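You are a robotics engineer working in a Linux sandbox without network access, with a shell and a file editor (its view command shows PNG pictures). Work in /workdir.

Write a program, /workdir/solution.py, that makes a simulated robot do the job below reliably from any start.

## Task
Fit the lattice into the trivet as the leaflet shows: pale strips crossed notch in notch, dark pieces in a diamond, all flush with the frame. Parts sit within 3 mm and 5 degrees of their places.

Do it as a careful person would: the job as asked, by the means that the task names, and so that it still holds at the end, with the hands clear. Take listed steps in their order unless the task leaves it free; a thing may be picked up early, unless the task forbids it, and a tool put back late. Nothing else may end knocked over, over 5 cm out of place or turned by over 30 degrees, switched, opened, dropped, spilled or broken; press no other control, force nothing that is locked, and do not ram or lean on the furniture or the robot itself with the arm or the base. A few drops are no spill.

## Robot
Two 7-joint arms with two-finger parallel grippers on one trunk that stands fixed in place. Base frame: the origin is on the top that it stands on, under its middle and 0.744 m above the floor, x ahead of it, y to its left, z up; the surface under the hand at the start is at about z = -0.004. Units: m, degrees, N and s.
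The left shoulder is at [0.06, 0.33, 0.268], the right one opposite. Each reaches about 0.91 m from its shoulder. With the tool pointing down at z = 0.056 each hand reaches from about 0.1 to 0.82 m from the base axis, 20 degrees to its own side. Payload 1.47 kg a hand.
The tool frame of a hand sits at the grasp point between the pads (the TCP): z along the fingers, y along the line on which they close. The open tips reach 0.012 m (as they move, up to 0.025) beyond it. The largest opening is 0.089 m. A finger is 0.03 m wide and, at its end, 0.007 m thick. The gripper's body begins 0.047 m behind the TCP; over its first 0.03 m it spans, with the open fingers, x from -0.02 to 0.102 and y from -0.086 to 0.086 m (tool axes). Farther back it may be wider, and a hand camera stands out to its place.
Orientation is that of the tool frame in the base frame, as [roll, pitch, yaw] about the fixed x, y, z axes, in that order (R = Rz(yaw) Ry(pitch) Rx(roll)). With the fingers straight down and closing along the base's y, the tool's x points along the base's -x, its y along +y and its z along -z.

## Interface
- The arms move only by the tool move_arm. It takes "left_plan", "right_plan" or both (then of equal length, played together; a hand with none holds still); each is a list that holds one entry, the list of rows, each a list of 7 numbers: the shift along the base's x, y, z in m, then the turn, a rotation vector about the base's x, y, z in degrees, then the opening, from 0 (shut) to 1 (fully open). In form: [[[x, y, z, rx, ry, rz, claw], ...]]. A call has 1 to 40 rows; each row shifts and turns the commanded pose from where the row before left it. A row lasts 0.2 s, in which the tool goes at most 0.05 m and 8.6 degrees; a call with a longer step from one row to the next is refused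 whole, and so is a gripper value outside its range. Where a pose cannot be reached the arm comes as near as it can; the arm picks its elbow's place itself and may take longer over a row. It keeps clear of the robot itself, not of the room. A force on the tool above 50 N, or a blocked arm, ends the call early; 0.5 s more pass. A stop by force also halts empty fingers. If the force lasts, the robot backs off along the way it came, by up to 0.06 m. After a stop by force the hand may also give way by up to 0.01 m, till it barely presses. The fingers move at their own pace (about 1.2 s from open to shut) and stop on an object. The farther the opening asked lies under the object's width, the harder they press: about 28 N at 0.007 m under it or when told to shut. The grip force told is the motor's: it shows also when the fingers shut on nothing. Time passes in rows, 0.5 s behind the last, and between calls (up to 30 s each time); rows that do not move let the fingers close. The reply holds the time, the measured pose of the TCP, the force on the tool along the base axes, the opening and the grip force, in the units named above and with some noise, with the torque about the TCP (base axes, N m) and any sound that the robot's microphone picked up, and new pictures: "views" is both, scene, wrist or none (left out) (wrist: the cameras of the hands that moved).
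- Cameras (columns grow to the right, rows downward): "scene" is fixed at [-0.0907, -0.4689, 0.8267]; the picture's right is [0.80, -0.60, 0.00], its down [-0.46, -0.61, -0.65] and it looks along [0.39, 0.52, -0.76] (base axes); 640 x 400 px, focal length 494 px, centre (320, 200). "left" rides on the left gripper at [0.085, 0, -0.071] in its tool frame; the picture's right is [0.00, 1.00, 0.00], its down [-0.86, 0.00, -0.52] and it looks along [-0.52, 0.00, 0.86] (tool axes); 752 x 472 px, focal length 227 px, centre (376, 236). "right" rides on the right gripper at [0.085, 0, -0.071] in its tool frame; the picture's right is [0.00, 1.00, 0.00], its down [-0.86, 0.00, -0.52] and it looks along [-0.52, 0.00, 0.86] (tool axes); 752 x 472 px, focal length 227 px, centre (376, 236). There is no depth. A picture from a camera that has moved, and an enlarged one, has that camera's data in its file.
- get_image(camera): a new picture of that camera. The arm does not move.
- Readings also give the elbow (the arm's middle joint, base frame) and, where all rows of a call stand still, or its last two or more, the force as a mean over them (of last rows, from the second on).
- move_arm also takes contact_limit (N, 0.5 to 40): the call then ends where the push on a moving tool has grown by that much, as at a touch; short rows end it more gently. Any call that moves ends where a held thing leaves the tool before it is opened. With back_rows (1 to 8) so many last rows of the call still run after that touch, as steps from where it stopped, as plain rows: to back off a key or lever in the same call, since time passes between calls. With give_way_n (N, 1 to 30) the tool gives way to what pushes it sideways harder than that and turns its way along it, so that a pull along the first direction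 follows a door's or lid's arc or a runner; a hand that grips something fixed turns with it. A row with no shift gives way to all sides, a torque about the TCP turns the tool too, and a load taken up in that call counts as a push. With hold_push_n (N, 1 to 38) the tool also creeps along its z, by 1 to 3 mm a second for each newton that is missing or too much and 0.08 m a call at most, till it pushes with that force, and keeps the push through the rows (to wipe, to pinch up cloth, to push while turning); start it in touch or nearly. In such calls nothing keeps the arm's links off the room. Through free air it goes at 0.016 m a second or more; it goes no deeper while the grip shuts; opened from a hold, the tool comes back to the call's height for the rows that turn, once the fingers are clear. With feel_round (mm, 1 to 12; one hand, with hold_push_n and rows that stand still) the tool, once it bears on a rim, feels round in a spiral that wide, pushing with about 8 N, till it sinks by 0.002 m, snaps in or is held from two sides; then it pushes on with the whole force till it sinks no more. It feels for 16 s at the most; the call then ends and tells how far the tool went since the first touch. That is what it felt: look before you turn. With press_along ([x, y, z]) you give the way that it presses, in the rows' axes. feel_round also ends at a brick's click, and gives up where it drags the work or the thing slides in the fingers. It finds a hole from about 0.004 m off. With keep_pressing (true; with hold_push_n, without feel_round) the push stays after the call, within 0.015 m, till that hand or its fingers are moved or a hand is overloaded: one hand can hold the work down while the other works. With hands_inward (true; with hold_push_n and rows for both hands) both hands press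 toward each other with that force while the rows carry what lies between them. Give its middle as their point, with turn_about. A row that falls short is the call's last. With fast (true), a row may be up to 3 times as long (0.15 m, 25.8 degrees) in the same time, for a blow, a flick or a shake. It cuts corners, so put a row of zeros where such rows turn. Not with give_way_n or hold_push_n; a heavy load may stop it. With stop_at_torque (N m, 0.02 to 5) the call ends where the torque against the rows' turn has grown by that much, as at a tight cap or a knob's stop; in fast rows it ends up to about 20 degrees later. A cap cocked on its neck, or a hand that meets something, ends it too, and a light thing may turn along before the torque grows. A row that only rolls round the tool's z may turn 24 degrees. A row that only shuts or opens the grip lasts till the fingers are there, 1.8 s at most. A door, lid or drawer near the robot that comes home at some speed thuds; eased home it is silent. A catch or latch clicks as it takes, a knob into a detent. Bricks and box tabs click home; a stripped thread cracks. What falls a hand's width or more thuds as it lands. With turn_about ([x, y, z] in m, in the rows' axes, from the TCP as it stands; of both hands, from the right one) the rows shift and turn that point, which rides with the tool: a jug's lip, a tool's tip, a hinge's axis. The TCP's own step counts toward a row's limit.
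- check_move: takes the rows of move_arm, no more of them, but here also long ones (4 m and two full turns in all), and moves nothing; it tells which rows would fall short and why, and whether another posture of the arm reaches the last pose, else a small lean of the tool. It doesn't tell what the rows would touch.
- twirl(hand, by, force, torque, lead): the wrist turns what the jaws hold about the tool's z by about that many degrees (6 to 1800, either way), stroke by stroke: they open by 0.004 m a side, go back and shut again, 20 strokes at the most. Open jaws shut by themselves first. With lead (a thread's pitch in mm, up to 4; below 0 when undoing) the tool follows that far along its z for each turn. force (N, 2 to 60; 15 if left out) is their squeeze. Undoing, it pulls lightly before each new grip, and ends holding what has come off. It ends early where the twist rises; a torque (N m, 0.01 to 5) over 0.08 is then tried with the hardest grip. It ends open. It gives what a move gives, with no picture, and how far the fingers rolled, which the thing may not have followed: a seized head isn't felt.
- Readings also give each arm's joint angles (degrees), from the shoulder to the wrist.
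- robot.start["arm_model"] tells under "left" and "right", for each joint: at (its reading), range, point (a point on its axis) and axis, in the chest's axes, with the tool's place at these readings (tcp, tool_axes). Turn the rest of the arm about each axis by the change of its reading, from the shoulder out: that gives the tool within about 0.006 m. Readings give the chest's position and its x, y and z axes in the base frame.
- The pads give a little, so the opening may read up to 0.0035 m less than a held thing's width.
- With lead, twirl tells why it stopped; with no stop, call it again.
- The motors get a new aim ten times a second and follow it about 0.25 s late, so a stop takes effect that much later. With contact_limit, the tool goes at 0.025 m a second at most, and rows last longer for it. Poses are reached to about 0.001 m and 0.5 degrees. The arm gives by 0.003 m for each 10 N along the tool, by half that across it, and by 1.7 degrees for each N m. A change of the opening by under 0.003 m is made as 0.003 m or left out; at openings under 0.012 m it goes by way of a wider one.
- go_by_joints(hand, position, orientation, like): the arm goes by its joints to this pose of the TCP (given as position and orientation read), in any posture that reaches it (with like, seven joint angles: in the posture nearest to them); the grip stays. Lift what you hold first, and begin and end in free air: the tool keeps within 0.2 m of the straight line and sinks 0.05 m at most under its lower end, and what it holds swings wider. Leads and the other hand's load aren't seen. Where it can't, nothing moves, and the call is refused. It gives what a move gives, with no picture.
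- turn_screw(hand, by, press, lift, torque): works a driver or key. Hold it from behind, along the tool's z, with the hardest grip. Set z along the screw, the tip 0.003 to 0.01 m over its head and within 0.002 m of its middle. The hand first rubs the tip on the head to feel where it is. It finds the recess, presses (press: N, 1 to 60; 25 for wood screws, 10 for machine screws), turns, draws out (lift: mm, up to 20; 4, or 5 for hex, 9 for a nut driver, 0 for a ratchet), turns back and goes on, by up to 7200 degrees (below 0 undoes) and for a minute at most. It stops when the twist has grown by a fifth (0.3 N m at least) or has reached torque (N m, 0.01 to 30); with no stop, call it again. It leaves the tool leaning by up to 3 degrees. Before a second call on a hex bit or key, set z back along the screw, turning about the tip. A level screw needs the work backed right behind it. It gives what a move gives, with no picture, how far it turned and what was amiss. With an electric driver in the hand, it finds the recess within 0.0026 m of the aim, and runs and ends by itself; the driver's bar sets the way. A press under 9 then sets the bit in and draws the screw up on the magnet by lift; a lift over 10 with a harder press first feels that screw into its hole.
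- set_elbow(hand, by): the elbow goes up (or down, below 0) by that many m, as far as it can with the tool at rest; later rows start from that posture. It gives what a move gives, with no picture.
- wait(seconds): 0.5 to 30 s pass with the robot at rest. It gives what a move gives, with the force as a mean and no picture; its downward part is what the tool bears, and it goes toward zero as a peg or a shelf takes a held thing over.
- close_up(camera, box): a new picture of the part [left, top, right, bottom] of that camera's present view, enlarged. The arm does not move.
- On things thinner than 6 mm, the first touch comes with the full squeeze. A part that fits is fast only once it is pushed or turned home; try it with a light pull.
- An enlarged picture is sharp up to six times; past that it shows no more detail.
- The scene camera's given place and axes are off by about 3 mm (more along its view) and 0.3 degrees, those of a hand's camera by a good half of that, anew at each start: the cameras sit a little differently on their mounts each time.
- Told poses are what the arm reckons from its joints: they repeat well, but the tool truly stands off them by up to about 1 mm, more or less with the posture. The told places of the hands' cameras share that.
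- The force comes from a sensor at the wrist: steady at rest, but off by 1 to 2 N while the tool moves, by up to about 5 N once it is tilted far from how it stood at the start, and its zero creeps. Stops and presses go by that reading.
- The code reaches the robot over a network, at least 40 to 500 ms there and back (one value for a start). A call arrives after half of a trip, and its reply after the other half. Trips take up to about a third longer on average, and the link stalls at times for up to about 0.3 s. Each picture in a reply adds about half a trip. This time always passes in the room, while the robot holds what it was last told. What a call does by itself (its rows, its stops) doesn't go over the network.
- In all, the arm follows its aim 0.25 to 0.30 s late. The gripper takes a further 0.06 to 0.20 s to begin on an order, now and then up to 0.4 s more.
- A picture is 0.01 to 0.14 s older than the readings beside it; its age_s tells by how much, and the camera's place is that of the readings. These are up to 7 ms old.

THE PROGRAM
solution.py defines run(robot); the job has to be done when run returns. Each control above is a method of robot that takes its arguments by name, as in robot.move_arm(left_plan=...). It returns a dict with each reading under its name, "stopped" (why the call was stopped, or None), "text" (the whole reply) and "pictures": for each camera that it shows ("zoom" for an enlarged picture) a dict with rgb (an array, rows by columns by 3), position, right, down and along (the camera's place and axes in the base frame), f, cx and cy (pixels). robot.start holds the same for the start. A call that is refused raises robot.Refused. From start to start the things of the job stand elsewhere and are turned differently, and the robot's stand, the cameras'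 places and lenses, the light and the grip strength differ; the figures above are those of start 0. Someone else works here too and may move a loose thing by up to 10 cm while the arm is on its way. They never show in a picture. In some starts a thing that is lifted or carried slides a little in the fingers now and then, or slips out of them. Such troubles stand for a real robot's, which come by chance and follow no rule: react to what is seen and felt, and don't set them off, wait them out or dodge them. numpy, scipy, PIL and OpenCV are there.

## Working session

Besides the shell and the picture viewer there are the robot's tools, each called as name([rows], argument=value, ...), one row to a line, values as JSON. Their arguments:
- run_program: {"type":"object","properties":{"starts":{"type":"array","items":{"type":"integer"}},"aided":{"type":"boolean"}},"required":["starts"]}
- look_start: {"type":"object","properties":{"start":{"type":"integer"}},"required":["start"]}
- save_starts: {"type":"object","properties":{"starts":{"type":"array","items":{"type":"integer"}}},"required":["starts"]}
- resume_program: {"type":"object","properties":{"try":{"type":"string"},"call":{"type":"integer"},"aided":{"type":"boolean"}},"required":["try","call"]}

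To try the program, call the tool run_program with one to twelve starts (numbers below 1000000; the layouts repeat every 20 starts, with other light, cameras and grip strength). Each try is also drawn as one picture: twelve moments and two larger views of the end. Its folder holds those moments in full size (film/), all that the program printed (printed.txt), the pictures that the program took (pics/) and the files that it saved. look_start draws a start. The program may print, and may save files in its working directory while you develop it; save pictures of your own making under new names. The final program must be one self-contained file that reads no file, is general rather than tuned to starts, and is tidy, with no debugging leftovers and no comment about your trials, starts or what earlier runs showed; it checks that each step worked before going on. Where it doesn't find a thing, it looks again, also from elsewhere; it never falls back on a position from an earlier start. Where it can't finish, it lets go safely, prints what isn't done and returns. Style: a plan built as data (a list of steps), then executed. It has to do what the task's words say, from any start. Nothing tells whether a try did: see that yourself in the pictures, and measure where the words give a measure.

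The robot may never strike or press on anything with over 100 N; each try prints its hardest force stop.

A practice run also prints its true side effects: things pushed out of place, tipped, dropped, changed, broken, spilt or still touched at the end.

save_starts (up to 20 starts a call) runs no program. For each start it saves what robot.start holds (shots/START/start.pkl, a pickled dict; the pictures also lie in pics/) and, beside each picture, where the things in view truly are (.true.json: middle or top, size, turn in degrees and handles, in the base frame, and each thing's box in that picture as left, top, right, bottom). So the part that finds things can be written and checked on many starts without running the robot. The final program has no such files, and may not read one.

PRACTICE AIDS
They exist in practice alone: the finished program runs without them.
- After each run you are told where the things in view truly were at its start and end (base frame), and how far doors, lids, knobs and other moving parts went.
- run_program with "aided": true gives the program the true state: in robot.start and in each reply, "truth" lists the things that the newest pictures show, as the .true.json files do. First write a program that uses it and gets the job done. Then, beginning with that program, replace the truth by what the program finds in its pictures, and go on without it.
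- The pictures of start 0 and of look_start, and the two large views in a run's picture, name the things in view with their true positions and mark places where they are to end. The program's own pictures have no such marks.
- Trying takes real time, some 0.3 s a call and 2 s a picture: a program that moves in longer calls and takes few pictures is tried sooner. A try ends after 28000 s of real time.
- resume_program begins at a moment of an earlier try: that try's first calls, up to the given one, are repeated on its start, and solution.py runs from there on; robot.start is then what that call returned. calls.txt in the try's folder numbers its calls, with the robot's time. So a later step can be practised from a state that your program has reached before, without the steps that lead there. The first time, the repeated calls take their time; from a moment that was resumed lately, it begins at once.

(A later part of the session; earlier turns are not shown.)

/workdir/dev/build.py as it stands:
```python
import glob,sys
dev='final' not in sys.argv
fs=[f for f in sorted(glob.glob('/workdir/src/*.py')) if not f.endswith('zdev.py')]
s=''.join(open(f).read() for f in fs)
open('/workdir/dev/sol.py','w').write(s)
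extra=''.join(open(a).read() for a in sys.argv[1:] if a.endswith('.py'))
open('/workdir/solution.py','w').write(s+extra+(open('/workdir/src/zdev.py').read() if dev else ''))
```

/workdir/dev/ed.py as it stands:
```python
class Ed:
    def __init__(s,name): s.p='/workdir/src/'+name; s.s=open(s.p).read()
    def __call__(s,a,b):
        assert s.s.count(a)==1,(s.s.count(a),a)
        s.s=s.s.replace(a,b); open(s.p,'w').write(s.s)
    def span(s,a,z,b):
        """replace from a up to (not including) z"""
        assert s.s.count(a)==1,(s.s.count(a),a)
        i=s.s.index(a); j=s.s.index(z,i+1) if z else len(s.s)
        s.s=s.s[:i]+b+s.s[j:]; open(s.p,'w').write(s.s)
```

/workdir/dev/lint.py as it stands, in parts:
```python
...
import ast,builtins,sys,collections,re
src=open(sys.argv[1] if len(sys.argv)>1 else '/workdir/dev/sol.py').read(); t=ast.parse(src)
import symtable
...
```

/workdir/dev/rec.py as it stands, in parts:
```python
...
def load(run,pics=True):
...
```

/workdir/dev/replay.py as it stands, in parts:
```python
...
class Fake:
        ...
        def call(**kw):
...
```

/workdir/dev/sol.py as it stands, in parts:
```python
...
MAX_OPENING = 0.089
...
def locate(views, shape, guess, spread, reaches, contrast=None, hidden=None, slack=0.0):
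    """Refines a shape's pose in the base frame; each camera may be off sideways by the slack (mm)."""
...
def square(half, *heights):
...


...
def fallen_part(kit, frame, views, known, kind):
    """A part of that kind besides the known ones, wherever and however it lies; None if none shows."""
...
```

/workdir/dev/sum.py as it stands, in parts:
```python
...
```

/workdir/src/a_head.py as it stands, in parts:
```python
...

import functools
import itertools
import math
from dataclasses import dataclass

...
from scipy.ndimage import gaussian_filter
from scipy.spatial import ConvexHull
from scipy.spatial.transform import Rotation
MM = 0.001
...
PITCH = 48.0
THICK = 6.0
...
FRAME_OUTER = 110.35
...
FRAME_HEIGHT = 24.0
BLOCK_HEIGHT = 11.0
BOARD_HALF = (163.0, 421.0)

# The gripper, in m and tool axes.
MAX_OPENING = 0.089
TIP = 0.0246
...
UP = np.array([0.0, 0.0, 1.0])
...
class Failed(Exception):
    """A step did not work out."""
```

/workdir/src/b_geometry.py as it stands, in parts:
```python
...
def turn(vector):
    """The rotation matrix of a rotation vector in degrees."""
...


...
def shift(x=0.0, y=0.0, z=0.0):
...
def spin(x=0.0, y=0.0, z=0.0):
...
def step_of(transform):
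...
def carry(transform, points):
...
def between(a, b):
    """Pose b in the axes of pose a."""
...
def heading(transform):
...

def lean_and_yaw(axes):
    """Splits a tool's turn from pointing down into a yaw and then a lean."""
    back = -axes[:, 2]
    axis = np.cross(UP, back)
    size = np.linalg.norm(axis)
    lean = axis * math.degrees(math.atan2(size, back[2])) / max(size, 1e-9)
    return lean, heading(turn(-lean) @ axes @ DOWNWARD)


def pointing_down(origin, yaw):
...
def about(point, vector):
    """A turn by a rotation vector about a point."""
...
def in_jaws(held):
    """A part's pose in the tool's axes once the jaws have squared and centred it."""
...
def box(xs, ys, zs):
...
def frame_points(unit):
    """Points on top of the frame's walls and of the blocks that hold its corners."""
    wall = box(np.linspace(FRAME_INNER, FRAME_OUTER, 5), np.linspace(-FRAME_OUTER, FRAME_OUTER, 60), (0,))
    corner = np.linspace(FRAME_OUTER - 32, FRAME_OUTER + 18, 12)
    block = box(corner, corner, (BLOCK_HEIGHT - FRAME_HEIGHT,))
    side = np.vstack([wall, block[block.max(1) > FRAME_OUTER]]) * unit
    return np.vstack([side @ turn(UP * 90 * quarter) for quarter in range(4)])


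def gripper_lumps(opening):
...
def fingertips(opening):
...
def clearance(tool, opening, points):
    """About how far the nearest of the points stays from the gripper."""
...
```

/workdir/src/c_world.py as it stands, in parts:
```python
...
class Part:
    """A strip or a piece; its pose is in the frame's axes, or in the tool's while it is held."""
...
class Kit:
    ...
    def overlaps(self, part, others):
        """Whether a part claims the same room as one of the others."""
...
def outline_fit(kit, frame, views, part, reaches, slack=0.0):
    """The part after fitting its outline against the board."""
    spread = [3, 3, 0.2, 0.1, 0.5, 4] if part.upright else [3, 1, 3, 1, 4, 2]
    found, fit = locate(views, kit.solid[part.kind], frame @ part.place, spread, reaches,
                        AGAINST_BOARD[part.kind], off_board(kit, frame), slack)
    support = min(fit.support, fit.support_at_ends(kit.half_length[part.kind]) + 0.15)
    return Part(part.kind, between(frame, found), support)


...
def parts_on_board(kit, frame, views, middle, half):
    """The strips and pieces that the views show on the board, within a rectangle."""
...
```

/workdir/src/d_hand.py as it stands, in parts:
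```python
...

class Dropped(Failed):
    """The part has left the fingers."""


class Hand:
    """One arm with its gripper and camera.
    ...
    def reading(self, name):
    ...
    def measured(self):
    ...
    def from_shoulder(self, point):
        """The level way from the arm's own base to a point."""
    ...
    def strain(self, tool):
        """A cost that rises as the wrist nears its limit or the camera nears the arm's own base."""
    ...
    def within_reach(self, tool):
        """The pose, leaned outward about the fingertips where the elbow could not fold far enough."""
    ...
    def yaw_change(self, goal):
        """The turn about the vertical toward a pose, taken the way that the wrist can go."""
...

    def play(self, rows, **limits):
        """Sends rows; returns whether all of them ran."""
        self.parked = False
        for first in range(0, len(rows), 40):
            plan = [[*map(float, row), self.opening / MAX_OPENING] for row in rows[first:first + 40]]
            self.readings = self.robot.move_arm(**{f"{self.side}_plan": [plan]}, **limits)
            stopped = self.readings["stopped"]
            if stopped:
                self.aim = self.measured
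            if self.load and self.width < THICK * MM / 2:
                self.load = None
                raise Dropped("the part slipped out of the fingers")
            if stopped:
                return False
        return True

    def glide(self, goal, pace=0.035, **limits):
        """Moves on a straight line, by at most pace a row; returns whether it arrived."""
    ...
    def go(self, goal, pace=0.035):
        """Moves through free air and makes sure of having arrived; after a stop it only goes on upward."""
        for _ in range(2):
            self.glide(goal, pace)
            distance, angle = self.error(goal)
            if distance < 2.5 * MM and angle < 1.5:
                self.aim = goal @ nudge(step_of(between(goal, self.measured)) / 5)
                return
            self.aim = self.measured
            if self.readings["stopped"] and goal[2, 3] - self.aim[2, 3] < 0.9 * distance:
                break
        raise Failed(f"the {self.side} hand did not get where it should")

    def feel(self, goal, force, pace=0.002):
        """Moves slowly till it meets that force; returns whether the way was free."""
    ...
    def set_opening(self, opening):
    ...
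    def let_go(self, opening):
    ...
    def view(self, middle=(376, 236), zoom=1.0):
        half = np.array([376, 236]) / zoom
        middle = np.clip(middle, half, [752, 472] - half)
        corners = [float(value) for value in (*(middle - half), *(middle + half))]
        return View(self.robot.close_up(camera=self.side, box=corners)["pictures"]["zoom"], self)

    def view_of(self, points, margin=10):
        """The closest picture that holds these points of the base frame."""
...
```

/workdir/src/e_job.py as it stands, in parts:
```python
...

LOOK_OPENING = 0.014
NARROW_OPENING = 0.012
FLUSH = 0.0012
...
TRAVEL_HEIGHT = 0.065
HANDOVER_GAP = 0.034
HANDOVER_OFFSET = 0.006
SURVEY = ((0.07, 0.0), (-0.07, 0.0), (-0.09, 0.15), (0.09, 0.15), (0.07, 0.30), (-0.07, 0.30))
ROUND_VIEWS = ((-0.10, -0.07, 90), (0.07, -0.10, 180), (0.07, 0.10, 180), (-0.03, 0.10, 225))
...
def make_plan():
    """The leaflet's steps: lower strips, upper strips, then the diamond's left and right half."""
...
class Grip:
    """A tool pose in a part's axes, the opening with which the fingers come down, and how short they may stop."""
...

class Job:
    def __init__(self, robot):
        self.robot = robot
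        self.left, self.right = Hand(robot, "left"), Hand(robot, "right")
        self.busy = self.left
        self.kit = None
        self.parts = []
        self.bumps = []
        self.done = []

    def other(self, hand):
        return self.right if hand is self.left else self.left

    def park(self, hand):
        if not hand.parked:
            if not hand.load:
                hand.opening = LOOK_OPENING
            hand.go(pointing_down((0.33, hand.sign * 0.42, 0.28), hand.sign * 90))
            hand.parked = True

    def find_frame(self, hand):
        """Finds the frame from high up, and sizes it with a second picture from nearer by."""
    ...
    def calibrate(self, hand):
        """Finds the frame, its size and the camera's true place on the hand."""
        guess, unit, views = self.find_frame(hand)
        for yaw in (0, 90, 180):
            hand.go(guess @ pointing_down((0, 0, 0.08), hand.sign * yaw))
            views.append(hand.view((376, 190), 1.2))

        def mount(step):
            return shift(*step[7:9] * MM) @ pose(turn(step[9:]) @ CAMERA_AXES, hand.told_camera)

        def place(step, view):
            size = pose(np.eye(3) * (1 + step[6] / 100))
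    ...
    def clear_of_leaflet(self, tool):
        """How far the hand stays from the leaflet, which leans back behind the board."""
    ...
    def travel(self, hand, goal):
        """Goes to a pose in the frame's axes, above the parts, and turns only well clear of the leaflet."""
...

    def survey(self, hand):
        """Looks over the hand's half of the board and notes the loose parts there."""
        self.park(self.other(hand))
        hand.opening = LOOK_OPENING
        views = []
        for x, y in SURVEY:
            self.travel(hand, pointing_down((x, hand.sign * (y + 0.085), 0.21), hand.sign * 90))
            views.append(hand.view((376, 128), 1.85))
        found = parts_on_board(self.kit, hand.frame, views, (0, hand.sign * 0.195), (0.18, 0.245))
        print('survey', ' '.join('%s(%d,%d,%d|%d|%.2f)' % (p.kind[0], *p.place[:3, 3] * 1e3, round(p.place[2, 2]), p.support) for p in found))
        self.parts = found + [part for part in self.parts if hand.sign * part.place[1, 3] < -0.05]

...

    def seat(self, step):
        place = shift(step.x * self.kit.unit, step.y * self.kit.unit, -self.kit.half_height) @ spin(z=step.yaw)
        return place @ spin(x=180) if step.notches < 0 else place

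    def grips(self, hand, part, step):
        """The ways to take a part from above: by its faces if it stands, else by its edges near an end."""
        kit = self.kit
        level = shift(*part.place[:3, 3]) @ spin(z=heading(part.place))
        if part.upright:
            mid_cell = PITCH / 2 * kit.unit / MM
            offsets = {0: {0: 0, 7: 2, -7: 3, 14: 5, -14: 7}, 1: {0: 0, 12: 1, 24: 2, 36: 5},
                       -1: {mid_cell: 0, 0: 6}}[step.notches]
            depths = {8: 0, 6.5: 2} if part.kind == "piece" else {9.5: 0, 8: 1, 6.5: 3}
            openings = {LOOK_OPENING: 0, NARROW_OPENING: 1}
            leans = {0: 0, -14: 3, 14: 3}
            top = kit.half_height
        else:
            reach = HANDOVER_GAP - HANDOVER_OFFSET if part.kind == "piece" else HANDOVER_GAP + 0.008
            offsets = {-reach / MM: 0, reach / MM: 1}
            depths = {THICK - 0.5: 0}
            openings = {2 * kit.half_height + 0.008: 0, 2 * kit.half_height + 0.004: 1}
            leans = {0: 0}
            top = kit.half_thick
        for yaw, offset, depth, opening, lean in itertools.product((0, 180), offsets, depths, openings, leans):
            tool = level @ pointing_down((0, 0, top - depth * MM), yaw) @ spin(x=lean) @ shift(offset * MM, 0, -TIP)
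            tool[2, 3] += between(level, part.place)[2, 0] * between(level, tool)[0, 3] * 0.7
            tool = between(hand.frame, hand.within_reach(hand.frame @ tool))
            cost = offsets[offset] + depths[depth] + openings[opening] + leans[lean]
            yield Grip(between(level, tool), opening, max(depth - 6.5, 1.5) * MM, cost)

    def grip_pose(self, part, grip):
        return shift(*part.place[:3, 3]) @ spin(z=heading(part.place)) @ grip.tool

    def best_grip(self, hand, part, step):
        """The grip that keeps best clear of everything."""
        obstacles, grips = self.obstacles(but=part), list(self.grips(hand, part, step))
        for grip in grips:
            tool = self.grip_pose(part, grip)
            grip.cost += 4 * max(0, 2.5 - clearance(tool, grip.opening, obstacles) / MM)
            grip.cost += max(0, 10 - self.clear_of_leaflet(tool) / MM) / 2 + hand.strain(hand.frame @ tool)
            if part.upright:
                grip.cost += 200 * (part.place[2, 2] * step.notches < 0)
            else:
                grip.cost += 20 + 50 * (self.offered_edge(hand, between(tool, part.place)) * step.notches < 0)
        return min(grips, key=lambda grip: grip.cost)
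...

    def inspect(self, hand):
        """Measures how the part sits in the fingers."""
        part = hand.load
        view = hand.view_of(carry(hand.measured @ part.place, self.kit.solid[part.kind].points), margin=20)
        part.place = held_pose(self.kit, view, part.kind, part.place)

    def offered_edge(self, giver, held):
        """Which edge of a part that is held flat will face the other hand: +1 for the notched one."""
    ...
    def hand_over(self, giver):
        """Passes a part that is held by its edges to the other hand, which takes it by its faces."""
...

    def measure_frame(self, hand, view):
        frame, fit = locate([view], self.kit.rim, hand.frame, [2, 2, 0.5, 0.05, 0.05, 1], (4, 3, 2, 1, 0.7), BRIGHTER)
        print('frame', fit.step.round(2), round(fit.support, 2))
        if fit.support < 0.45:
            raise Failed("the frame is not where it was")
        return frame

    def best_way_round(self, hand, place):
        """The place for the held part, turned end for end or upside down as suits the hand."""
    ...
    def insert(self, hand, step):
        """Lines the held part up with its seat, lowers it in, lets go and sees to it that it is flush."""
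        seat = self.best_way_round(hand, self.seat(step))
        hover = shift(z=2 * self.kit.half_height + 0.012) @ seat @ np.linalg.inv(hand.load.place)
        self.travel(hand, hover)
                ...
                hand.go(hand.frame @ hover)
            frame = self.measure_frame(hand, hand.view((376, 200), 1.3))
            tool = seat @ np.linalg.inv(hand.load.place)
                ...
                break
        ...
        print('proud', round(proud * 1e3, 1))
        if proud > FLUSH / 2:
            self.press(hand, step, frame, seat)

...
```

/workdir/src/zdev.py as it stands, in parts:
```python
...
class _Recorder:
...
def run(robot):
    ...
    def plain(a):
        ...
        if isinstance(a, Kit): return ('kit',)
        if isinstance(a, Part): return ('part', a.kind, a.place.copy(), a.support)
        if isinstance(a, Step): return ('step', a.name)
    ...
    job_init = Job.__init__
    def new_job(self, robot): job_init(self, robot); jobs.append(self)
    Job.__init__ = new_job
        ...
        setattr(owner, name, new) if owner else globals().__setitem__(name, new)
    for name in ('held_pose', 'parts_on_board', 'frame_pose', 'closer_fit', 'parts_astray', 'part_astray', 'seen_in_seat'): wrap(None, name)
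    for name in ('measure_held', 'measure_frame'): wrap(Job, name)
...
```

```bash
cd /workdir && cp -r src /tmp/src_024 && cat > /tmp/e.py <<'E'
import sys; sys.path.insert(0,'/workdir/dev')
from ed import Ed
e=Ed('a_head.py')
e('import functools\n','import contextlib\nimport functools\n')
e('from dataclasses import','from collections import Counter\nfrom dataclasses import')
e('BOARD_HALF = (163.0, 421.0)\n','''BOARD_HALF = (163.0, 421.0)
RAILS = (((63, 80), (152, 347)), ((-80, -63), (152, 347)), ((38, 66), (-320, -165)), ((-57, -29), (-320, -165)))
RAIL_HEIGHT = 9.0
''')
e=Ed('b_geometry.py')
e('"""Points on top of the frame\'s walls and of the blocks that hold its corners."""','"""Points on top of the frame\'s walls, of the blocks that hold its corners and of the racks\' rails."""')
e('''    side = np.vstack([wall, block[block.max(1) > FRAME_OUTER]]) * unit
    return np.vstack([side @ turn(UP * 90 * quarter) for quarter in range(4)])
''','''    side = np.vstack([wall, block[block.max(1) > FRAME_OUTER]])
    rails = [box(np.linspace(*xs, 6), np.linspace(*ys, 40), (RAIL_HEIGHT - FRAME_HEIGHT,)) for xs, ys in RAILS]
    return np.vstack([side @ turn(UP * 90 * quarter) for quarter in range(4)] + rails) * unit
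''')
e('''def lean_and_yaw(axes):''','''def levelled(transform):
    """The pose with only its heading kept of its turn."""
    return shift(*transform[:3, 3]) @ spin(z=heading(transform))


def lean_and_yaw(axes):''')
e=Ed('c_world.py')
e('support = min(fit.support, fit.support_at','support = min(2 * fit.support - 0.95, fit.support_at')
e=Ed('d_hand.py')
e('''class Dropped(Failed):
    """The part has left the fingers."""


''','')
e('raise Dropped(','raise Failed(')
e('''    def play(self, rows, **limits):''','''    def call(self, control, **arguments):
        try:
            return control(**arguments)
        except self.robot.Refused as refusal:
            raise Failed(f"the robot refused a call: {refusal}") from refusal

    def play(self, rows, **limits):''')
e('self.robot.move_arm(**{f"{self.side}_plan": [plan]}, **limits)','self.call(self.robot.move_arm, **{f"{self.side}_plan": [plan]}, **limits)')
e('self.robot.close_up(camera=self.side, box=corners)','self.call(self.robot.close_up, camera=self.side, box=corners)')
e=Ed('e_job.py')
e('LOOK_OPENING = 0.014\n','TRIES = 10\nLOOK_OPENING = 0.014\n')
e.span('class Job:','    def other(self','''class Job:
    """The hands, with what is known of the kit: the loose parts, the steps done and obstacles that were felt."""

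    def __init__(self, robot, plan):
        self.plan = plan
        self.left, self.right = Hand(robot, "left"), Hand(robot, "right")
        self.kit = None
        self.parts = []
        self.done = []
        self.bumps = []
        self.up_to_date = False

''')
e.span('    def survey(self, hand):','    def seat(self, step):','''    def frame_in_place(self):
        """Whether both hands know the frame, and it still stands there."""
        if self.left.frame is None:
            return False
        self.travel(self.left, pointing_down((0, 0, 0.12), 90))
        with contextlib.suppress(Failed):
            return np.abs(step_of(between(self.left.frame, self.measure_frame(self.left)))).max() < 3
        return False

    def survey(self, hand):
        """Looks over the hand's half of the board and notes the loose parts there; returns the pictures."""
        self.park(self.other(hand))
        views = []
        for x, y in SURVEY:
            self.travel(hand, pointing_down((x, hand.sign * (y + 0.085), 0.21), hand.sign * 90))
            views.append(hand.view((376, 128), 1.85))
        found = parts_on_board(self.kit, hand.frame, views, (0, hand.sign * 0.195), (0.18, 0.245))
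        print('survey', ' '.join('%s(%d,%d,%d|%d|%.2f)' % (p.kind[0], *p.place[:3, 3] * 1e3, round(p.place[2, 2]), p.support) for p in found))
        self.parts += [part for part in found if not self.kit.overlaps(part, self.parts)]
        return views

    def search(self, hand, views):
        """Looks at the frame from four sides and notes missing parts, however they lie."""
        self.park(self.other(hand))
        for x, y, yaw in ROUND_VIEWS:
            eye = pointing_down((x, hand.sign * y, 0.28), hand.sign * yaw)
            self.travel(hand, eye @ shift(*-hand.told_camera))
            views.append(hand.view_of(carry(hand.frame, square(0.13, 0))))
        for kind in self.missing():
            part = fallen_part(self.kit, hand.frame, views, self.parts + self.seated(), kind)
            if part:
                print('NOTE fallen', kind, (part.place[:3, 3] * 1e3).round(), Rotation.from_matrix(part.place[:3, :3]).as_euler('xyz', degrees=True).round(), round(part.support, 2))
                self.parts.append(part)

    def missing(self):
        """The kinds of the parts that are neither fitted nor known to lie about."""
        needed = Counter(step.kind for step in self.plan if step not in self.done)
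        return list((needed - Counter(part.kind for part in self.parts)).elements())

    def take_stock(self):
        """Finds the frame and all the loose parts anew."""
        self.park(self.left)
        self.park(self.right)
        if not self.frame_in_place():
            self.calibrate(self.right)
            self.calibrate(self.left)
        self.parts = []
        views = {hand: self.survey(hand) for hand in (self.left, self.right)}
        for hand in (self.left, self.right):
            if self.missing():
                self.search(hand, views[hand])

    def seated(self):
        return [Part(step.kind, self.seat(step)) for step in self.done]

    def obstacles(self, but=None):
        parts = [carry(part.place, self.kit.solid[part.kind].points)
                 for part in self.parts + self.seated() if part is not but]
        return np.vstack([self.kit.walls, *parts, *self.bumps])

''')
e('''        guess, unit, views = self.find_frame(hand)
''','''        self.park(self.other(hand))
        guess, unit, views = self.find_frame(hand)
''')
e.span('    def grips(self, hand, part, step):','    def inspect(self, hand):','''    def grips(self, hand, part, step):
        """The ways to take a part from above, with what each choice costs.

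        A standing part is taken by its faces, a lying one by its edges near an end, a fallen one anywhere.
        """
        kit, level, leans = self.kit, levelled(part.place), {0: 0}
        stance, half_length = between(level, part.place), kit.half_length[part.kind]
        half_width, top = np.abs(stance[1:3, 1:3]) @ (kit.half_thick, kit.half_height)
        if part.fallen:
            offsets = {share * half_length / MM: 6 * abs(share) for share in np.linspace(-0.8, 0.8, 13)}
            depths = {9: 0, THICK - 0.5: 3}
            openings = {2 * half_width + 0.010: 0, 2 * half_width + 0.005: 3}
        elif part.upright:
            mid_cell = PITCH / 2 * kit.unit / MM
            offsets = {0: {0: 0, 7: 2, -7: 3, 14: 5, -14: 7}, 1: {0: 0, 12: 1, 24: 2, 36: 5},
                       -1: {mid_cell: 0, 0: 6}}[step.notches]
            depths = {8: 0, 6.5: 2} if part.kind == "piece" else {9.5: 0, 8: 1, 6.5: 3}
            openings = {LOOK_OPENING: 0, NARROW_OPENING: 1}
            leans = {0: 0, -14: 3, 14: 3}
        else:
            reach = HANDOVER_GAP - HANDOVER_OFFSET if part.kind == "piece" else HANDOVER_GAP + 0.008
            offsets = {-reach / MM: 0, reach / MM: 1}
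            depths = {THICK - 0.5: 0}
            openings = {2 * half_width + 0.008: 0, 2 * half_width + 0.004: 1}
        for yaw, offset, depth, opening, lean in itertools.product((0, 180), offsets, depths, openings, leans):
            tool = pointing_down((0, 0, top - depth * MM), yaw) @ spin(x=lean) @ shift(offset * MM, 0, -TIP)
            tool[2, 3] += stance[2, 0] * np.clip(tool[0, 3], 0.009 - half_length, half_length - 0.009)
            tool = between(hand.frame @ level, hand.within_reach(hand.frame @ level @ tool))
            cost = offsets[offset] + depths[depth] + openings[opening] + leans[lean]
            yield Grip(tool, opening, max(depth - 6.5, 1.5) * MM, cost)

    def best_grip(self, hand, part, step):
        """The grip that keeps best clear of everything."""
        obstacles, grips = self.obstacles(but=part), list(self.grips(hand, part, step))
        for grip in grips:
            tool = levelled(part.place) @ grip.tool
            room = min(clearance(tool, opening, obstacles) for opening in (grip.opening, grip.opening - 0.008))
            grip.cost += 4 * max(0, 2.5 - room / MM)
            grip.cost += max(0, 10 - self.clear_of_leaflet(tool) / MM) / 2 + hand.strain(hand.frame @ tool)
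            if part.fallen:
                grip.cost -= 200 * part.place[2, 3]
            elif part.upright:
                grip.cost += 200 * (part.place[2, 2] * step.notches < 0)
            else:
                grip.cost += 20 + 50 * (self.offered_edge(hand, between(tool, part.place)) * step.notches < 0)
        return min(grips, key=lambda grip: grip.cost)

    def sight(self, hand, part, grip):
        """Hovers over a part and measures its place anew."""
        hand.opening = grip.opening
        views = []
        for height in (0.075,) if part.upright else (0.075, 0.035):
            self.travel(hand, shift(z=height) @ levelled(part.place) @ grip.tool)
            views.append(hand.view_of(carry(hand.frame @ part.place, self.kit.solid[part.kind].points), margin=25))
        seen = outline_fit(self.kit, hand.frame, views, part, (6, 4, 3, 2, 1.5))
        print('sight', step_of(between(part.place, seen.place)).round(1), round(seen.support, 2), 'cost', round(grip.cost, 1))
        if seen.support < 0.55:
            raise Failed("the part is no longer where it was")
        part.place = seen.place

    def reach_down(self, hand, part, grip):
        """Lowers the open fingers round a part, and notes anything that they meet too early."""
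        tool = hand.frame @ levelled(part.place) @ grip.tool
        hand.go(tool @ shift(z=-0.03 if part.fallen else -0.02))
        if not hand.feel(tool if part.upright or part.fallen else tool @ shift(z=2 * MM), 3, pace=0.003):
            short = hand.measured[2, 3] - tool[2, 3]
            print('pick touched', round(short * 1e3, 1))
            if short > grip.spare:
                self.bumps.append(carry(between(hand.frame, hand.measured), fingertips(grip.opening)))
                raise Failed("the fingers met something on the way down")
            hand.glide(shift(z=1.1 * MM) @ hand.aim)

    def close_on(self, hand, kind, place, *widths):
        """Shuts the fingers on a part at a place in the frame's axes, and checks how wide it is."""
        hand.set_opening(0.0)
        print('grip', hand.width, hand.reading('contact_force'))
        if not min(widths) - 0.002 < hand.width < max(widths) + 0.0015:
            hand.set_opening(max(min(widths), hand.width) + 0.008)
            raise Failed("the fingers did not close on the part")
        hand.load = Part(kind, in_jaws(between(hand.measured, hand.frame @ place)))

    def pick(self, hand, part, grip):
        self.sight(hand, part, grip)
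        self.reach_down(hand, part, grip)
        self.close_on(hand, part.kind, part.place, 2 * (self.kit.half_thick if part.upright else self.kit.half_height))
        self.parts.remove(part)
        hand.go(shift(z=0.03) @ hand.aim, pace=0.01)
        self.inspect(hand)

    def fetch_back(self, hand, part, grip):
        """Takes a fallen part as it lies and sets it down on the board."""
        hand.opening = grip.opening
        self.travel(hand, shift(z=0.06) @ levelled(part.place) @ grip.tool)
        self.reach_down(hand, part, grip)
        place = levelled(part.place) @ spin(x=0 if part.upright else 90)
        self.close_on(hand, part.kind, place, 2 * self.kit.half_thick, 2 * self.kit.half_height)
        self.parts.remove(part)
        hand.go(shift(z=0.06) @ hand.aim, pace=0.01)
        self.put_down(hand)

''')
e('''    def measure_frame(self, hand, view):
        frame, fit = locate([view], self.kit.rim,''','''    def measure_frame(self, hand):
        """The frame's pose as the hand's camera sees it from where it is now."""
        views = [hand.view((376, 200), 1.3)]
        frame, fit = locate(views, self.kit.rim,''')
e('self.measure_frame(hand, hand.view((376, 200), 1.3))','self.measure_frame(hand)')
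e.span('''        if proud > FLUSH / 2:''',None,'''        if proud > FLUSH / 2 and not self.press(hand, step, frame):
            raise Failed("the part is not flush in its seat")

    def press(self, hand, step, frame):
        """Presses a part home with the shut fingers; returns whether it is felt to be flush."""
        seat = self.seat(step)
        yaw = min((step.yaw, step.yaw + 180),
                  key=lambda yaw: abs(hand.yaw_change(frame @ pointing_down(seat[:3, 3], yaw))))
        hand.opening = 0.0
        for force in (8, 16, 28):
            heights = []
            for along in (0, -1.5, 1.5) if step.kind == "strip" else (0,):
                x, y, _ = carry(seat, (along * PITCH * self.kit.unit, 0, 0))
                spot = frame @ pointing_down((x, y, TIP), yaw)
                hand.go(shift(z=0.022) @ spot)
                hand.feel(shift(z=-0.008 - force / 2000) @ spot, force)
                heights.append(hand.measured[2, 3] - spot[2, 3])
                hand.go(shift(z=0.022) @ spot)
            print('pressed', (np.array(heights) * 1e3).round(1))
            if min(heights) < -2 * FLUSH:
                break
            if max(heights[-2:]) < FLUSH:
                return True
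        return False

    def sticks_in_seat(self, part, step):
        off = between(self.seat(step), part.place)
        in_line = np.abs(off[:2, 3]).max() < 3 * MM and abs(off[1, 0]) < 3 * MM / self.kit.half_length[part.kind]
        return part.kind == step.kind and part.upright and in_line and off[2, 3] < 1.7 * self.kit.half_height

    def free_spot(self, hand):
        """The place on the hand's half of the board where its part has most room."""
        kit, obstacles = self.kit, KDTree(self.obstacles()[:, :2])

        def merit(spot):
            spine = kit.spine(Part(hand.load.kind, spot))[:, :2]
            to_edge = (np.array(BOARD_HALF) * kit.unit - np.abs(spine)).min()
            reach = np.linalg.norm(hand.from_shoulder((hand.frame @ spot)[:3, 3]))
            return min(obstacles.query(spine)[0].min(), 1.5 * to_edge, reach - 0.22, 0.65 - reach)

        spots = box(np.linspace(-0.1, 0.14, 13), hand.sign * np.linspace(0.16, 0.4, 13), (0, 90))
        return max((shift(x, y, kit.board) @ spin(z=yaw) for x, y, yaw in spots), key=merit)

    def put_down(self, hand, lean=0):
        """Sets the held part down on the board; with a lean, it comes to lie on its face."""
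        place = self.best_way_round(hand, self.free_spot(hand))
        tool = place @ spin(x=lean) @ np.linalg.inv(hand.load.place)
        self.travel(hand, shift(z=0.08) @ tool)
        hand.feel(hand.frame @ shift(z=-0.005) @ tool, 8, pace=0.004)
        hand.glide(shift(z=1.1 * MM) @ hand.aim)
        hand.let_go(hand.width + 0.007)
        hand.go(hand.aim @ shift(z=-0.04), pace=0.01)

    def withdraw(self):
        """Draws both hands back along their fingers and puts down what they hold."""
        for hand in (self.left, self.right):
            if not hand.parked:
                hand.glide(hand.aim @ shift(z=-0.04), pace=0.01)
        for hand in (self.left, self.right):
            if hand.load:
                self.park(self.other(hand))
                self.put_down(hand)

    def hand_for(self, part):
        """The hand on the part's side; the left one also clears the frame."""
        return self.left if part.place[1, 3] > -part.fallen * FRAME_OUTER * self.kit.unit else self.right

    def attempt(self, step):
        """Fits the step's part, unless something has to be put right first."""
        choices = [part for part in self.parts if part.fallen] or [p for p in self.parts if p.kind == step.kind]
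        if not choices:
            raise Failed("no part for it is in sight")
        part, grip = min(((part, self.best_grip(self.hand_for(part), part, step)) for part in choices),
                         key=lambda pair: pair[1].cost + 5 * np.linalg.norm(pair[0].place[:2, 3]))
        hand = self.hand_for(part)
        self.park(self.other(hand))
        if self.sticks_in_seat(part, step):
            self.travel(hand, pointing_down((*part.place[:2, 3], TRAVEL_HEIGHT), hand.sign * 135))
            if self.press(hand, step, hand.frame):
                self.parts.remove(part)
                return
        if part.fallen:
            print('NOTE fetch', step_of(grip.tool).round(), grip.opening, round(grip.cost, 1))
            self.fetch_back(hand, part, grip)
            raise Failed("a fallen part had to be fetched first")
        self.pick(hand, part, grip)
        if not part.upright:
            self.hand_over(hand)
            hand = self.other(hand)
        if step.notches * hand.load.place[2, 2] > 0:
            self.put_down(hand, lean=30)
            raise Failed("the strip had to be turned over first")
        self.insert(hand, step)

    def carry_out(self, step):
        """Does a step; after any trouble it frees the hands, looks at everything again and tries anew."""
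        for tries_left in reversed(range(TRIES)):
            try:
                if not self.up_to_date:
                    self.withdraw()
                    self.take_stock()
                    self.up_to_date = True
                self.attempt(step)
                self.done.append(step)
                return
            except Failed:
                print('TROUBLE', __import__('sys').exc_info()[1])
                self.up_to_date = False
                if not tries_left:
                    raise

    def stand_clear(self):
        """Puts down anything that is still held and takes both hands away."""
        for _ in range(3):
            with contextlib.suppress(Failed):
                self.withdraw()
                self.park(self.left)
                self.park(self.right)
                return


def run(robot):
    plan = make_plan()
    job = Job(robot, plan)
    try:
        for step in plan:
            print('=====', step.name)
            job.carry_out(step)
    except Failed as trouble:
        print("Not done:", ", ".join(step.name for step in plan if step not in job.done), f"({trouble})")
    job.stand_clear()
''')
e=Ed('a_head.py')
e('import ConvexHull','import ConvexHull, KDTree')
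E
python3 /tmp/e.py && cat dev/lint.py && python3 dev/build.py && python3 dev/lint.py
```

```text
"""undefined names / attributes and unused definitions in dev/sol.py"""
import ast,builtins,sys,collections,re
src=open(sys.argv[1] if len(sys.argv)>1 else '/workdir/dev/sol.py').read(); t=ast.parse(src)
import symtable
top=symtable.symtable(src,'s','exec'); g={s.get_name() for s in top.get_symbols() if s.is_assigned() or s.is_imported() or s.is_namespace()}
def walk(tb):
    for s in tb.get_symbols():
        if s.is_global() and s.is_referenced() and s.get_name() not in g and not hasattr(builtins,s.get_name()): print('undefined',s.get_name(),'in',tb.get_name())
    for c in tb.get_children(): walk(c)
walk(top)
defs=set(); 
for n in ast.walk(t):
    if isinstance(n,ast.FunctionDef): defs.add(n.name)
    if isinstance(n,ast.Attribute) and isinstance(n.ctx,ast.Store): defs.add(n.attr)
    if isinstance(n,ast.AnnAssign): defs.add(n.target.id)
import numpy as np,cv2,math,itertools,functools,scipy.ndimage as ndi
from scipy.spatial.transform import Rotation
from scipy.spatial import cKDTree
known=set().union(*map(dir,(np,np.ndarray,np.linalg,np.add,cv2,math,itertools,functools,Rotation,list,dict,str,set,ndi,cKDTree)))|{'equations','neighbors','simplices','move_arm','close_up','start','Refused','check_move','go_by_joints','set_elbow','wait','get_image'}
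for n in ast.walk(t):
    if isinstance(n,ast.Attribute) and n.attr not in defs|known: print('unknown attribute',n.attr,n.lineno)
for d in sorted(defs|g):
    if len(re.findall(r'\b'+d+r'\b',src))<2 and not d.startswith('__') and d!='run': print('unused',d)
for i,l in enumerate(src.splitlines(),1):
    if len(l)>120 and 'print(' not in l: print('long',i)
unknown attribute default_rng 760
unknown attribute choice 761
unknown attribute uniform 763
unknown attribute normal 763
unknown attribute suppress 1118
unknown attribute elements 1150
unknown attribute suppress 1503
unknown attribute normal 767
unknown attribute exc_info 1495
```

```bash
cd /workdir && python3 - <<'E'
import sys; sys.path.insert(0,'/workdir/dev')
from ed import Ed
e=Ed('zdev.py')
e('def new_job(self, robot): job_init(self, robot)','def new_job(self, *a): job_init(self, *a)')
e("'frame_pose', 'closer_fit', 'parts_astray', 'part_astray', 'seen_in_seat'","'fallen_part'")
e("a.place.copy(), a.support)","a.place.copy(), a.support, a.fallen)")
s=open('/workdir/dev/lint.py').read().replace("'get_image'}","'get_image','default_rng','choice','uniform','normal','suppress','elements','exc_info'}")
open('/workdir/dev/lint.py','w').write(s)
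E
cat > dev/x_slip.py <<'E'

_play, _insert, _state = Hand.play, Job.insert, {}
def _slip_play(self, rows, **limits):
    r = np.array(rows)
    if _state.get('armed') and self.load and np.linalg.norm(r[:, :2].sum(0)) > 0.06:
        _state['armed'] = False
        k = max(int(len(rows) * _state['rng'].uniform(0.05, 0.95)) - 1, 0)
        print('NOTE injected slip at row', k, 'of', len(rows))
        self.load = None; self.parked = False; w = self.width + 0.006
        plan = [[*map(float, row), (w if i >= k else 0) / MAX_OPENING] for i, row in enumerate(rows[:k + 5])]
        self.readings = self.robot.move_arm(**{f"{self.side}_plan": [plan]}); self.opening = w; self.aim = self.measured
        raise Failed('injected slip')
    return _play(self, rows, **limits)
def _slip_insert(self, hand, step):
    if 'rng' not in _state:
        s = hand.robot.start
        rng = _state['rng'] = np.random.default_rng(int(abs(s['pictures']['scene']['position'][0]) * 1e6 + abs(s['right_position'][1]) * 1e4))
        _state['steps'] = {*rng.choice(6, 2, replace=False), *(6 + rng.choice(8, 3, replace=False))}
    n = self.plan.index(step)
    _state['armed'] = n in _state['steps']; _state['steps'].discard(n)
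    return _insert(self, hand, step)
Hand.play, Job.insert = _slip_play, _slip_insert
E
python3 dev/build.py dev/x_slip.py && python3 dev/lint.py
```

```text
(no output)
```

run_program(starts=[34,26])

```text
start 34: the program ran to its end; ended at 1884 s after 1094 calls; force stops 0; side effects: none; picture: runs/025_start34/film.png
truly, at the start (base frame, m): notched strip middle [0.345, 0.247, 0.021], turned 0.0 degrees; notched strip middle [0.344, 0.349, 0.021], turned 0.0 degrees; notched strip middle [0.345, 0.281, 0.021], turned 0.0 degrees; notched strip middle [0.344, 0.383, 0.021], turned 0.0 degrees; notched strip middle [0.345, 0.315, 0.021], turned 0.0 degrees; notched strip middle [0.344, 0.417, 0.021], turned 0.0 degrees; pointed piece middle [0.346, -0.065, 0.019], turned 27.0 degrees; pointed piece middle [0.451, -0.081, 0.019], turned 18.0 degrees; pointed piece middle [0.341, -0.276, 0.019], turned -130.0 degrees; pointed piece middle [0.304, -0.244, 0.021], turned 0.0 degrees; pointed piece middle [0.403, -0.118, 0.021], turned 0.0 degrees; pointed piece middle [0.403, -0.16, 0.021], turned 0.0 degrees; pointed piece middle [0.438, -0.312, 0.019], turned 54.0 degrees; pointed piece middle [0.29, -0.281, 0.019], turned -60.0 degrees; lattice trivet leaflet middle [0.632, 0.066, 0.129], turned -89.0 degrees; lattice frame middle [0.346, 0.072, 0.021], turned -90.0 degrees
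truly, at the end (base frame, m): notched strip middle [0.297, 0.072, 0.024], turned -90.0 degrees; notched strip middle [0.347, 0.022, 0.024], turned 0.0 degrees; notched strip middle [0.397, 0.073, 0.024], turned -90.0 degrees; notched strip middle [0.346, 0.122, 0.024], turned 0.0 degrees; notched strip middle [0.347, 0.072, 0.024], turned -90.0 degrees; notched strip middle [0.347, 0.072, 0.024], turned 1.0 degrees; pointed piece middle [0.323, -0.003, 0.024], turned -44.0 degrees; pointed piece middle [0.422, 0.098, 0.024], turned 135.0 degrees; pointed piece middle [0.272, 0.097, 0.024], turned -134.0 degrees; pointed piece middle [0.321, 0.147, 0.024], turned 45.0 degrees; pointed piece middle [0.421, -0.068, 0.012], turned -8.0 degrees; pointed piece middle [0.371, 0.148, 0.024], turned 135.0 degrees; pointed piece middle [0.373, -0.003, 0.024], turned 45.0 degrees; pointed piece middle [0.422, 0.048, 0.024], turned 46.0 degrees; lattice frame middle [0.347, 0.072, 0.021], turned -90.0 degrees; veneer press platen middle [0.428, -0.838, 0.189], slid to 0.0 (shut 0.0, open 0.05)
truly, parts that move: veneer press platen slides from 0 (shut) to 50 (open) mm: 0 at the start, 0 to 0 on the way, 0 at the end

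start 26: the program ran to its end; ended at 1909 s after 930 calls; force stops 0; side effects: none; picture: runs/025_start26/film.png
truly, at the start (base frame, m): notched strip middle [0.399, 0.171, 0.02], turned -5.0 degrees; notched strip middle [0.408, 0.267, 0.02], turned -5.0 degrees; notched strip middle [0.402, 0.203, 0.02], turned -5.0 degrees; notched strip middle [0.411, 0.3, 0.02], turned -5.0 degrees; notched strip middle [0.405, 0.235, 0.02], turned -5.0 degrees; notched strip middle [0.414, 0.332, 0.02], turned -5.0 degrees; pointed piece middle [0.384, -0.157, 0.018], turned -147.0 degrees; pointed piece middle [0.3, -0.146, 0.018], turned 176.0 degrees; pointed piece middle [0.314, -0.329, 0.018], turned -175.0 degrees; pointed piece middle [0.314, -0.292, 0.02], turned -5.0 degrees; pointed piece middle [0.492, -0.145, 0.018], turned 168.0 degrees; pointed piece middle [0.375, -0.212, 0.018], turned -165.0 degrees; pointed piece middle [0.452, -0.265, 0.018], turned 113.0 degrees; pointed piece middle [0.317, -0.374, 0.018], turned 65.0 degrees; lattice frame middle [0.384, 0.004, 0.02], turned -95.0 degrees; blue jig board middle [0.384, 0.004, 0.008], turned -95.0 degrees
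truly, at the end (base frame, m): notched strip middle [0.337, 0.009, 0.023], turned 85.0 degrees; notched strip middle [0.38, -0.043, 0.023], turned -5.0 degrees; notched strip middle [0.432, 0.0, 0.023], turned -95.0 degrees; notched strip middle [0.385, 0.005, 0.023], turned -5.0 degrees; notched strip middle [0.385, 0.005, 0.023], turned -95.0 degrees; notched strip middle [0.389, 0.052, 0.023], turned -5.0 degrees; pointed piece middle [0.458, 0.022, 0.023], turned -50.0 degrees; pointed piece middle [0.415, 0.074, 0.023], turned -50.0 degrees; pointed piece middle [0.402, -0.069, 0.023], turned -140.0 degrees; pointed piece middle [0.311, -0.012, 0.023], turned 130.0 degrees; pointed piece middle [0.355, -0.065, 0.023], turned 130.0 degrees; pointed piece middle [0.367, 0.078, 0.023], turned -140.0 degrees; pointed piece middle [0.316, 0.035, 0.023], turned -140.0 degrees; pointed piece middle [0.454, -0.026, 0.023], turned 39.0 degrees
```

```bash
cd /workdir && python3 dev/sum.py 025 | cut -c1-170
```

```text
## 025_start26 steps 14 presses 9 last [928] pressed [-0.6]
    lower strip 1 | [65] NOTE injected slip at row 6 of 14
    lower strip 1 | [66] TROUBLE injected slip
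    lower strip 1 | [104] NOTE fallen strip [ 28. 111.   2.] [-103.  -13.  -41.] 2.51
    lower strip 1 | [104] NOTE fetch [  26.   -0.   26. -180.    0.    0.] 0.030028963938497896 1.3
    lower strip 1 | [111] STOPPED stopped in row 18 (left hand): the held thing left the tool
    lower strip 1 | [111] TROUBLE the part slipped out of the fingers
    lower strip 3 | [192] pick touched -0.9
    lower strip 3 | [210] NOTE injected slip at row 7 of 14
    lower strip 3 | [211] TROUBLE injected slip
    lower strip 3 | [249] NOTE fallen strip [-20. 122.  -1.] [  89.  -11. -138.] 2.1
    lower strip 3 | [249] NOTE fetch [ -39.    0.   11.   -0. -180.    0.] 0.029336337839959745 3.0
    lower strip 3 | [259] TROUBLE a fallen part had to be fetched first
    lower strip 3 | [296] pick touched 0.5
    lower strip 3 | [325] NOTE blocked
    lower strip 3 | [335] NOTE blocked
    lower strip 3 | [338] TROUBLE the strip did not meet the rim
    upper strip 1 | [402] STOPPED stopped in row 3 (left hand): the held thing left the tool
    upper strip 1 | [402] TROUBLE the part slipped out of the fingers
    left piece 2 | [540] NOTE injected slip at row 0 of 19
    left piece 2 | [541] TROUBLE injected slip
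    left piece 4 | [616] NOTE injected slip at row 10 of 12
    left piece 4 | [617] TROUBLE injected slip
    right piece 2 | [694] NOTE injected slip at row 0 of 10
    right piece 2 | [695] TROUBLE injected slip
    right piece 2 | [730] STOPPED stopped in row 3 (right hand): the held thing left the tool
    right piece 2 | [730] TROUBLE the part slipped out of the fingers
    right piece 2 | [768] NOTE fallen piece [-65. -18.  -5.] [  97.   25. -160.] 2.1
    right piece 2 | [768] NOTE fetch [-23.   0.  31.   0. 180.  -0.] 0.02974234047350488 10.4
    right piece 2 | [778] TROUBLE a fallen part had to be fetched first
    right piece 4 | [854] pick touched 0.7
    right piece 4 | [861] STOPPED stopped in row 6 (left hand): the held thing left the tool
    right piece 4 | [861] TROUBLE the part slipped out of the fingers
    right piece 4 | [898] pick touched 0.7
## 025_start34 steps 14 presses 8 last [1092] Not done: right piece 4 (the fingers met something on the way d
    lower strip 1 | [65] NOTE injected slip at row 0 of 14
    lower strip 1 | [66] TROUBLE injected slip
    lower strip 3 | [165] TROUBLE the right hand did not get where it should
    upper strip 2 | [264] NOTE injected slip at row 6 of 11
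    upper strip 2 | [265] TROUBLE injected slip
    upper strip 2 | [303] NOTE fallen strip [  0. 104.  11.] [-180.   -0.   -1.] 1.22
    upper strip 2 | [303] NOTE fetch [  0.   0.  26. 180.  -0.  -0.] 0.01629531989134799 -2.0
    upper strip 2 | [313] TROUBLE a fallen part had to be fetched first
    left piece 2 | [420] NOTE injected slip at row 5 of 19
    left piece 2 | [421] TROUBLE injected slip
    right piece 1 | [517] NOTE injected slip at row 7 of 16
    right piece 1 | [518] TROUBLE injected slip
    right piece 3 | [593] NOTE injected slip at row 12 of 18
    right piece 3 | [594] TROUBLE injected slip
    right piece 3 | [632] NOTE fallen piece [-14. -78.  -5.] [-92.  27. 147.] 1.67
    right piece 3 | [632] NOTE fetch [-25.   0.  32.  -0. 180.   0.] 0.030266492843117367 10.1
    right piece 3 | [642] TROUBLE a fallen part had to be fetched first
    right piece 3 | [679] pick touched 0.1
    right piece 3 | [685] STOPPED stopped in row 7 (left hand): the held thing left the tool
    right piece 3 | [685] TROUBLE the part slipped out of the fingers
    right piece 3 | [722] pick touched 0.4
    right piece 4 | [759] pick touched 12.3
    right piece 4 | [759] TROUBLE the fingers met something on the way down
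    right piece 4 | [796] pick touched 11.9
    right piece 4 | [796] TROUBLE the fingers met something on the way down
    right piece 4 | [833] pick touched 11.7
    right piece 4 | [833] TROUBLE the fingers met something on the way down
    right piece 4 | [870] pick touched 11.7
    right piece 4 | [870] TROUBLE the fingers met something on the way down
    right piece 4 | [907] pick touched 11.6
    right piece 4 | [907] TROUBLE the fingers met something on the way down
    right piece 4 | [944] pick touched 11.9
    right piece 4 | [944] TROUBLE the fingers met something on the way down
    right piece 4 | [981] pick touched 11.9
    right piece 4 | [981] TROUBLE the fingers met something on the way down
    right piece 4 | [1018] pick touched 11.8
    right piece 4 | [1018] TROUBLE the fingers met something on the way down
    right piece 4 | [1055] pick touched 11.5
    right piece 4 | [1055] TROUBLE the fingers met something on the way down
    right piece 4 | [1092] pick touched 11.6
    right piece 4 | [1092] TROUBLE the fingers met something on the way down
```

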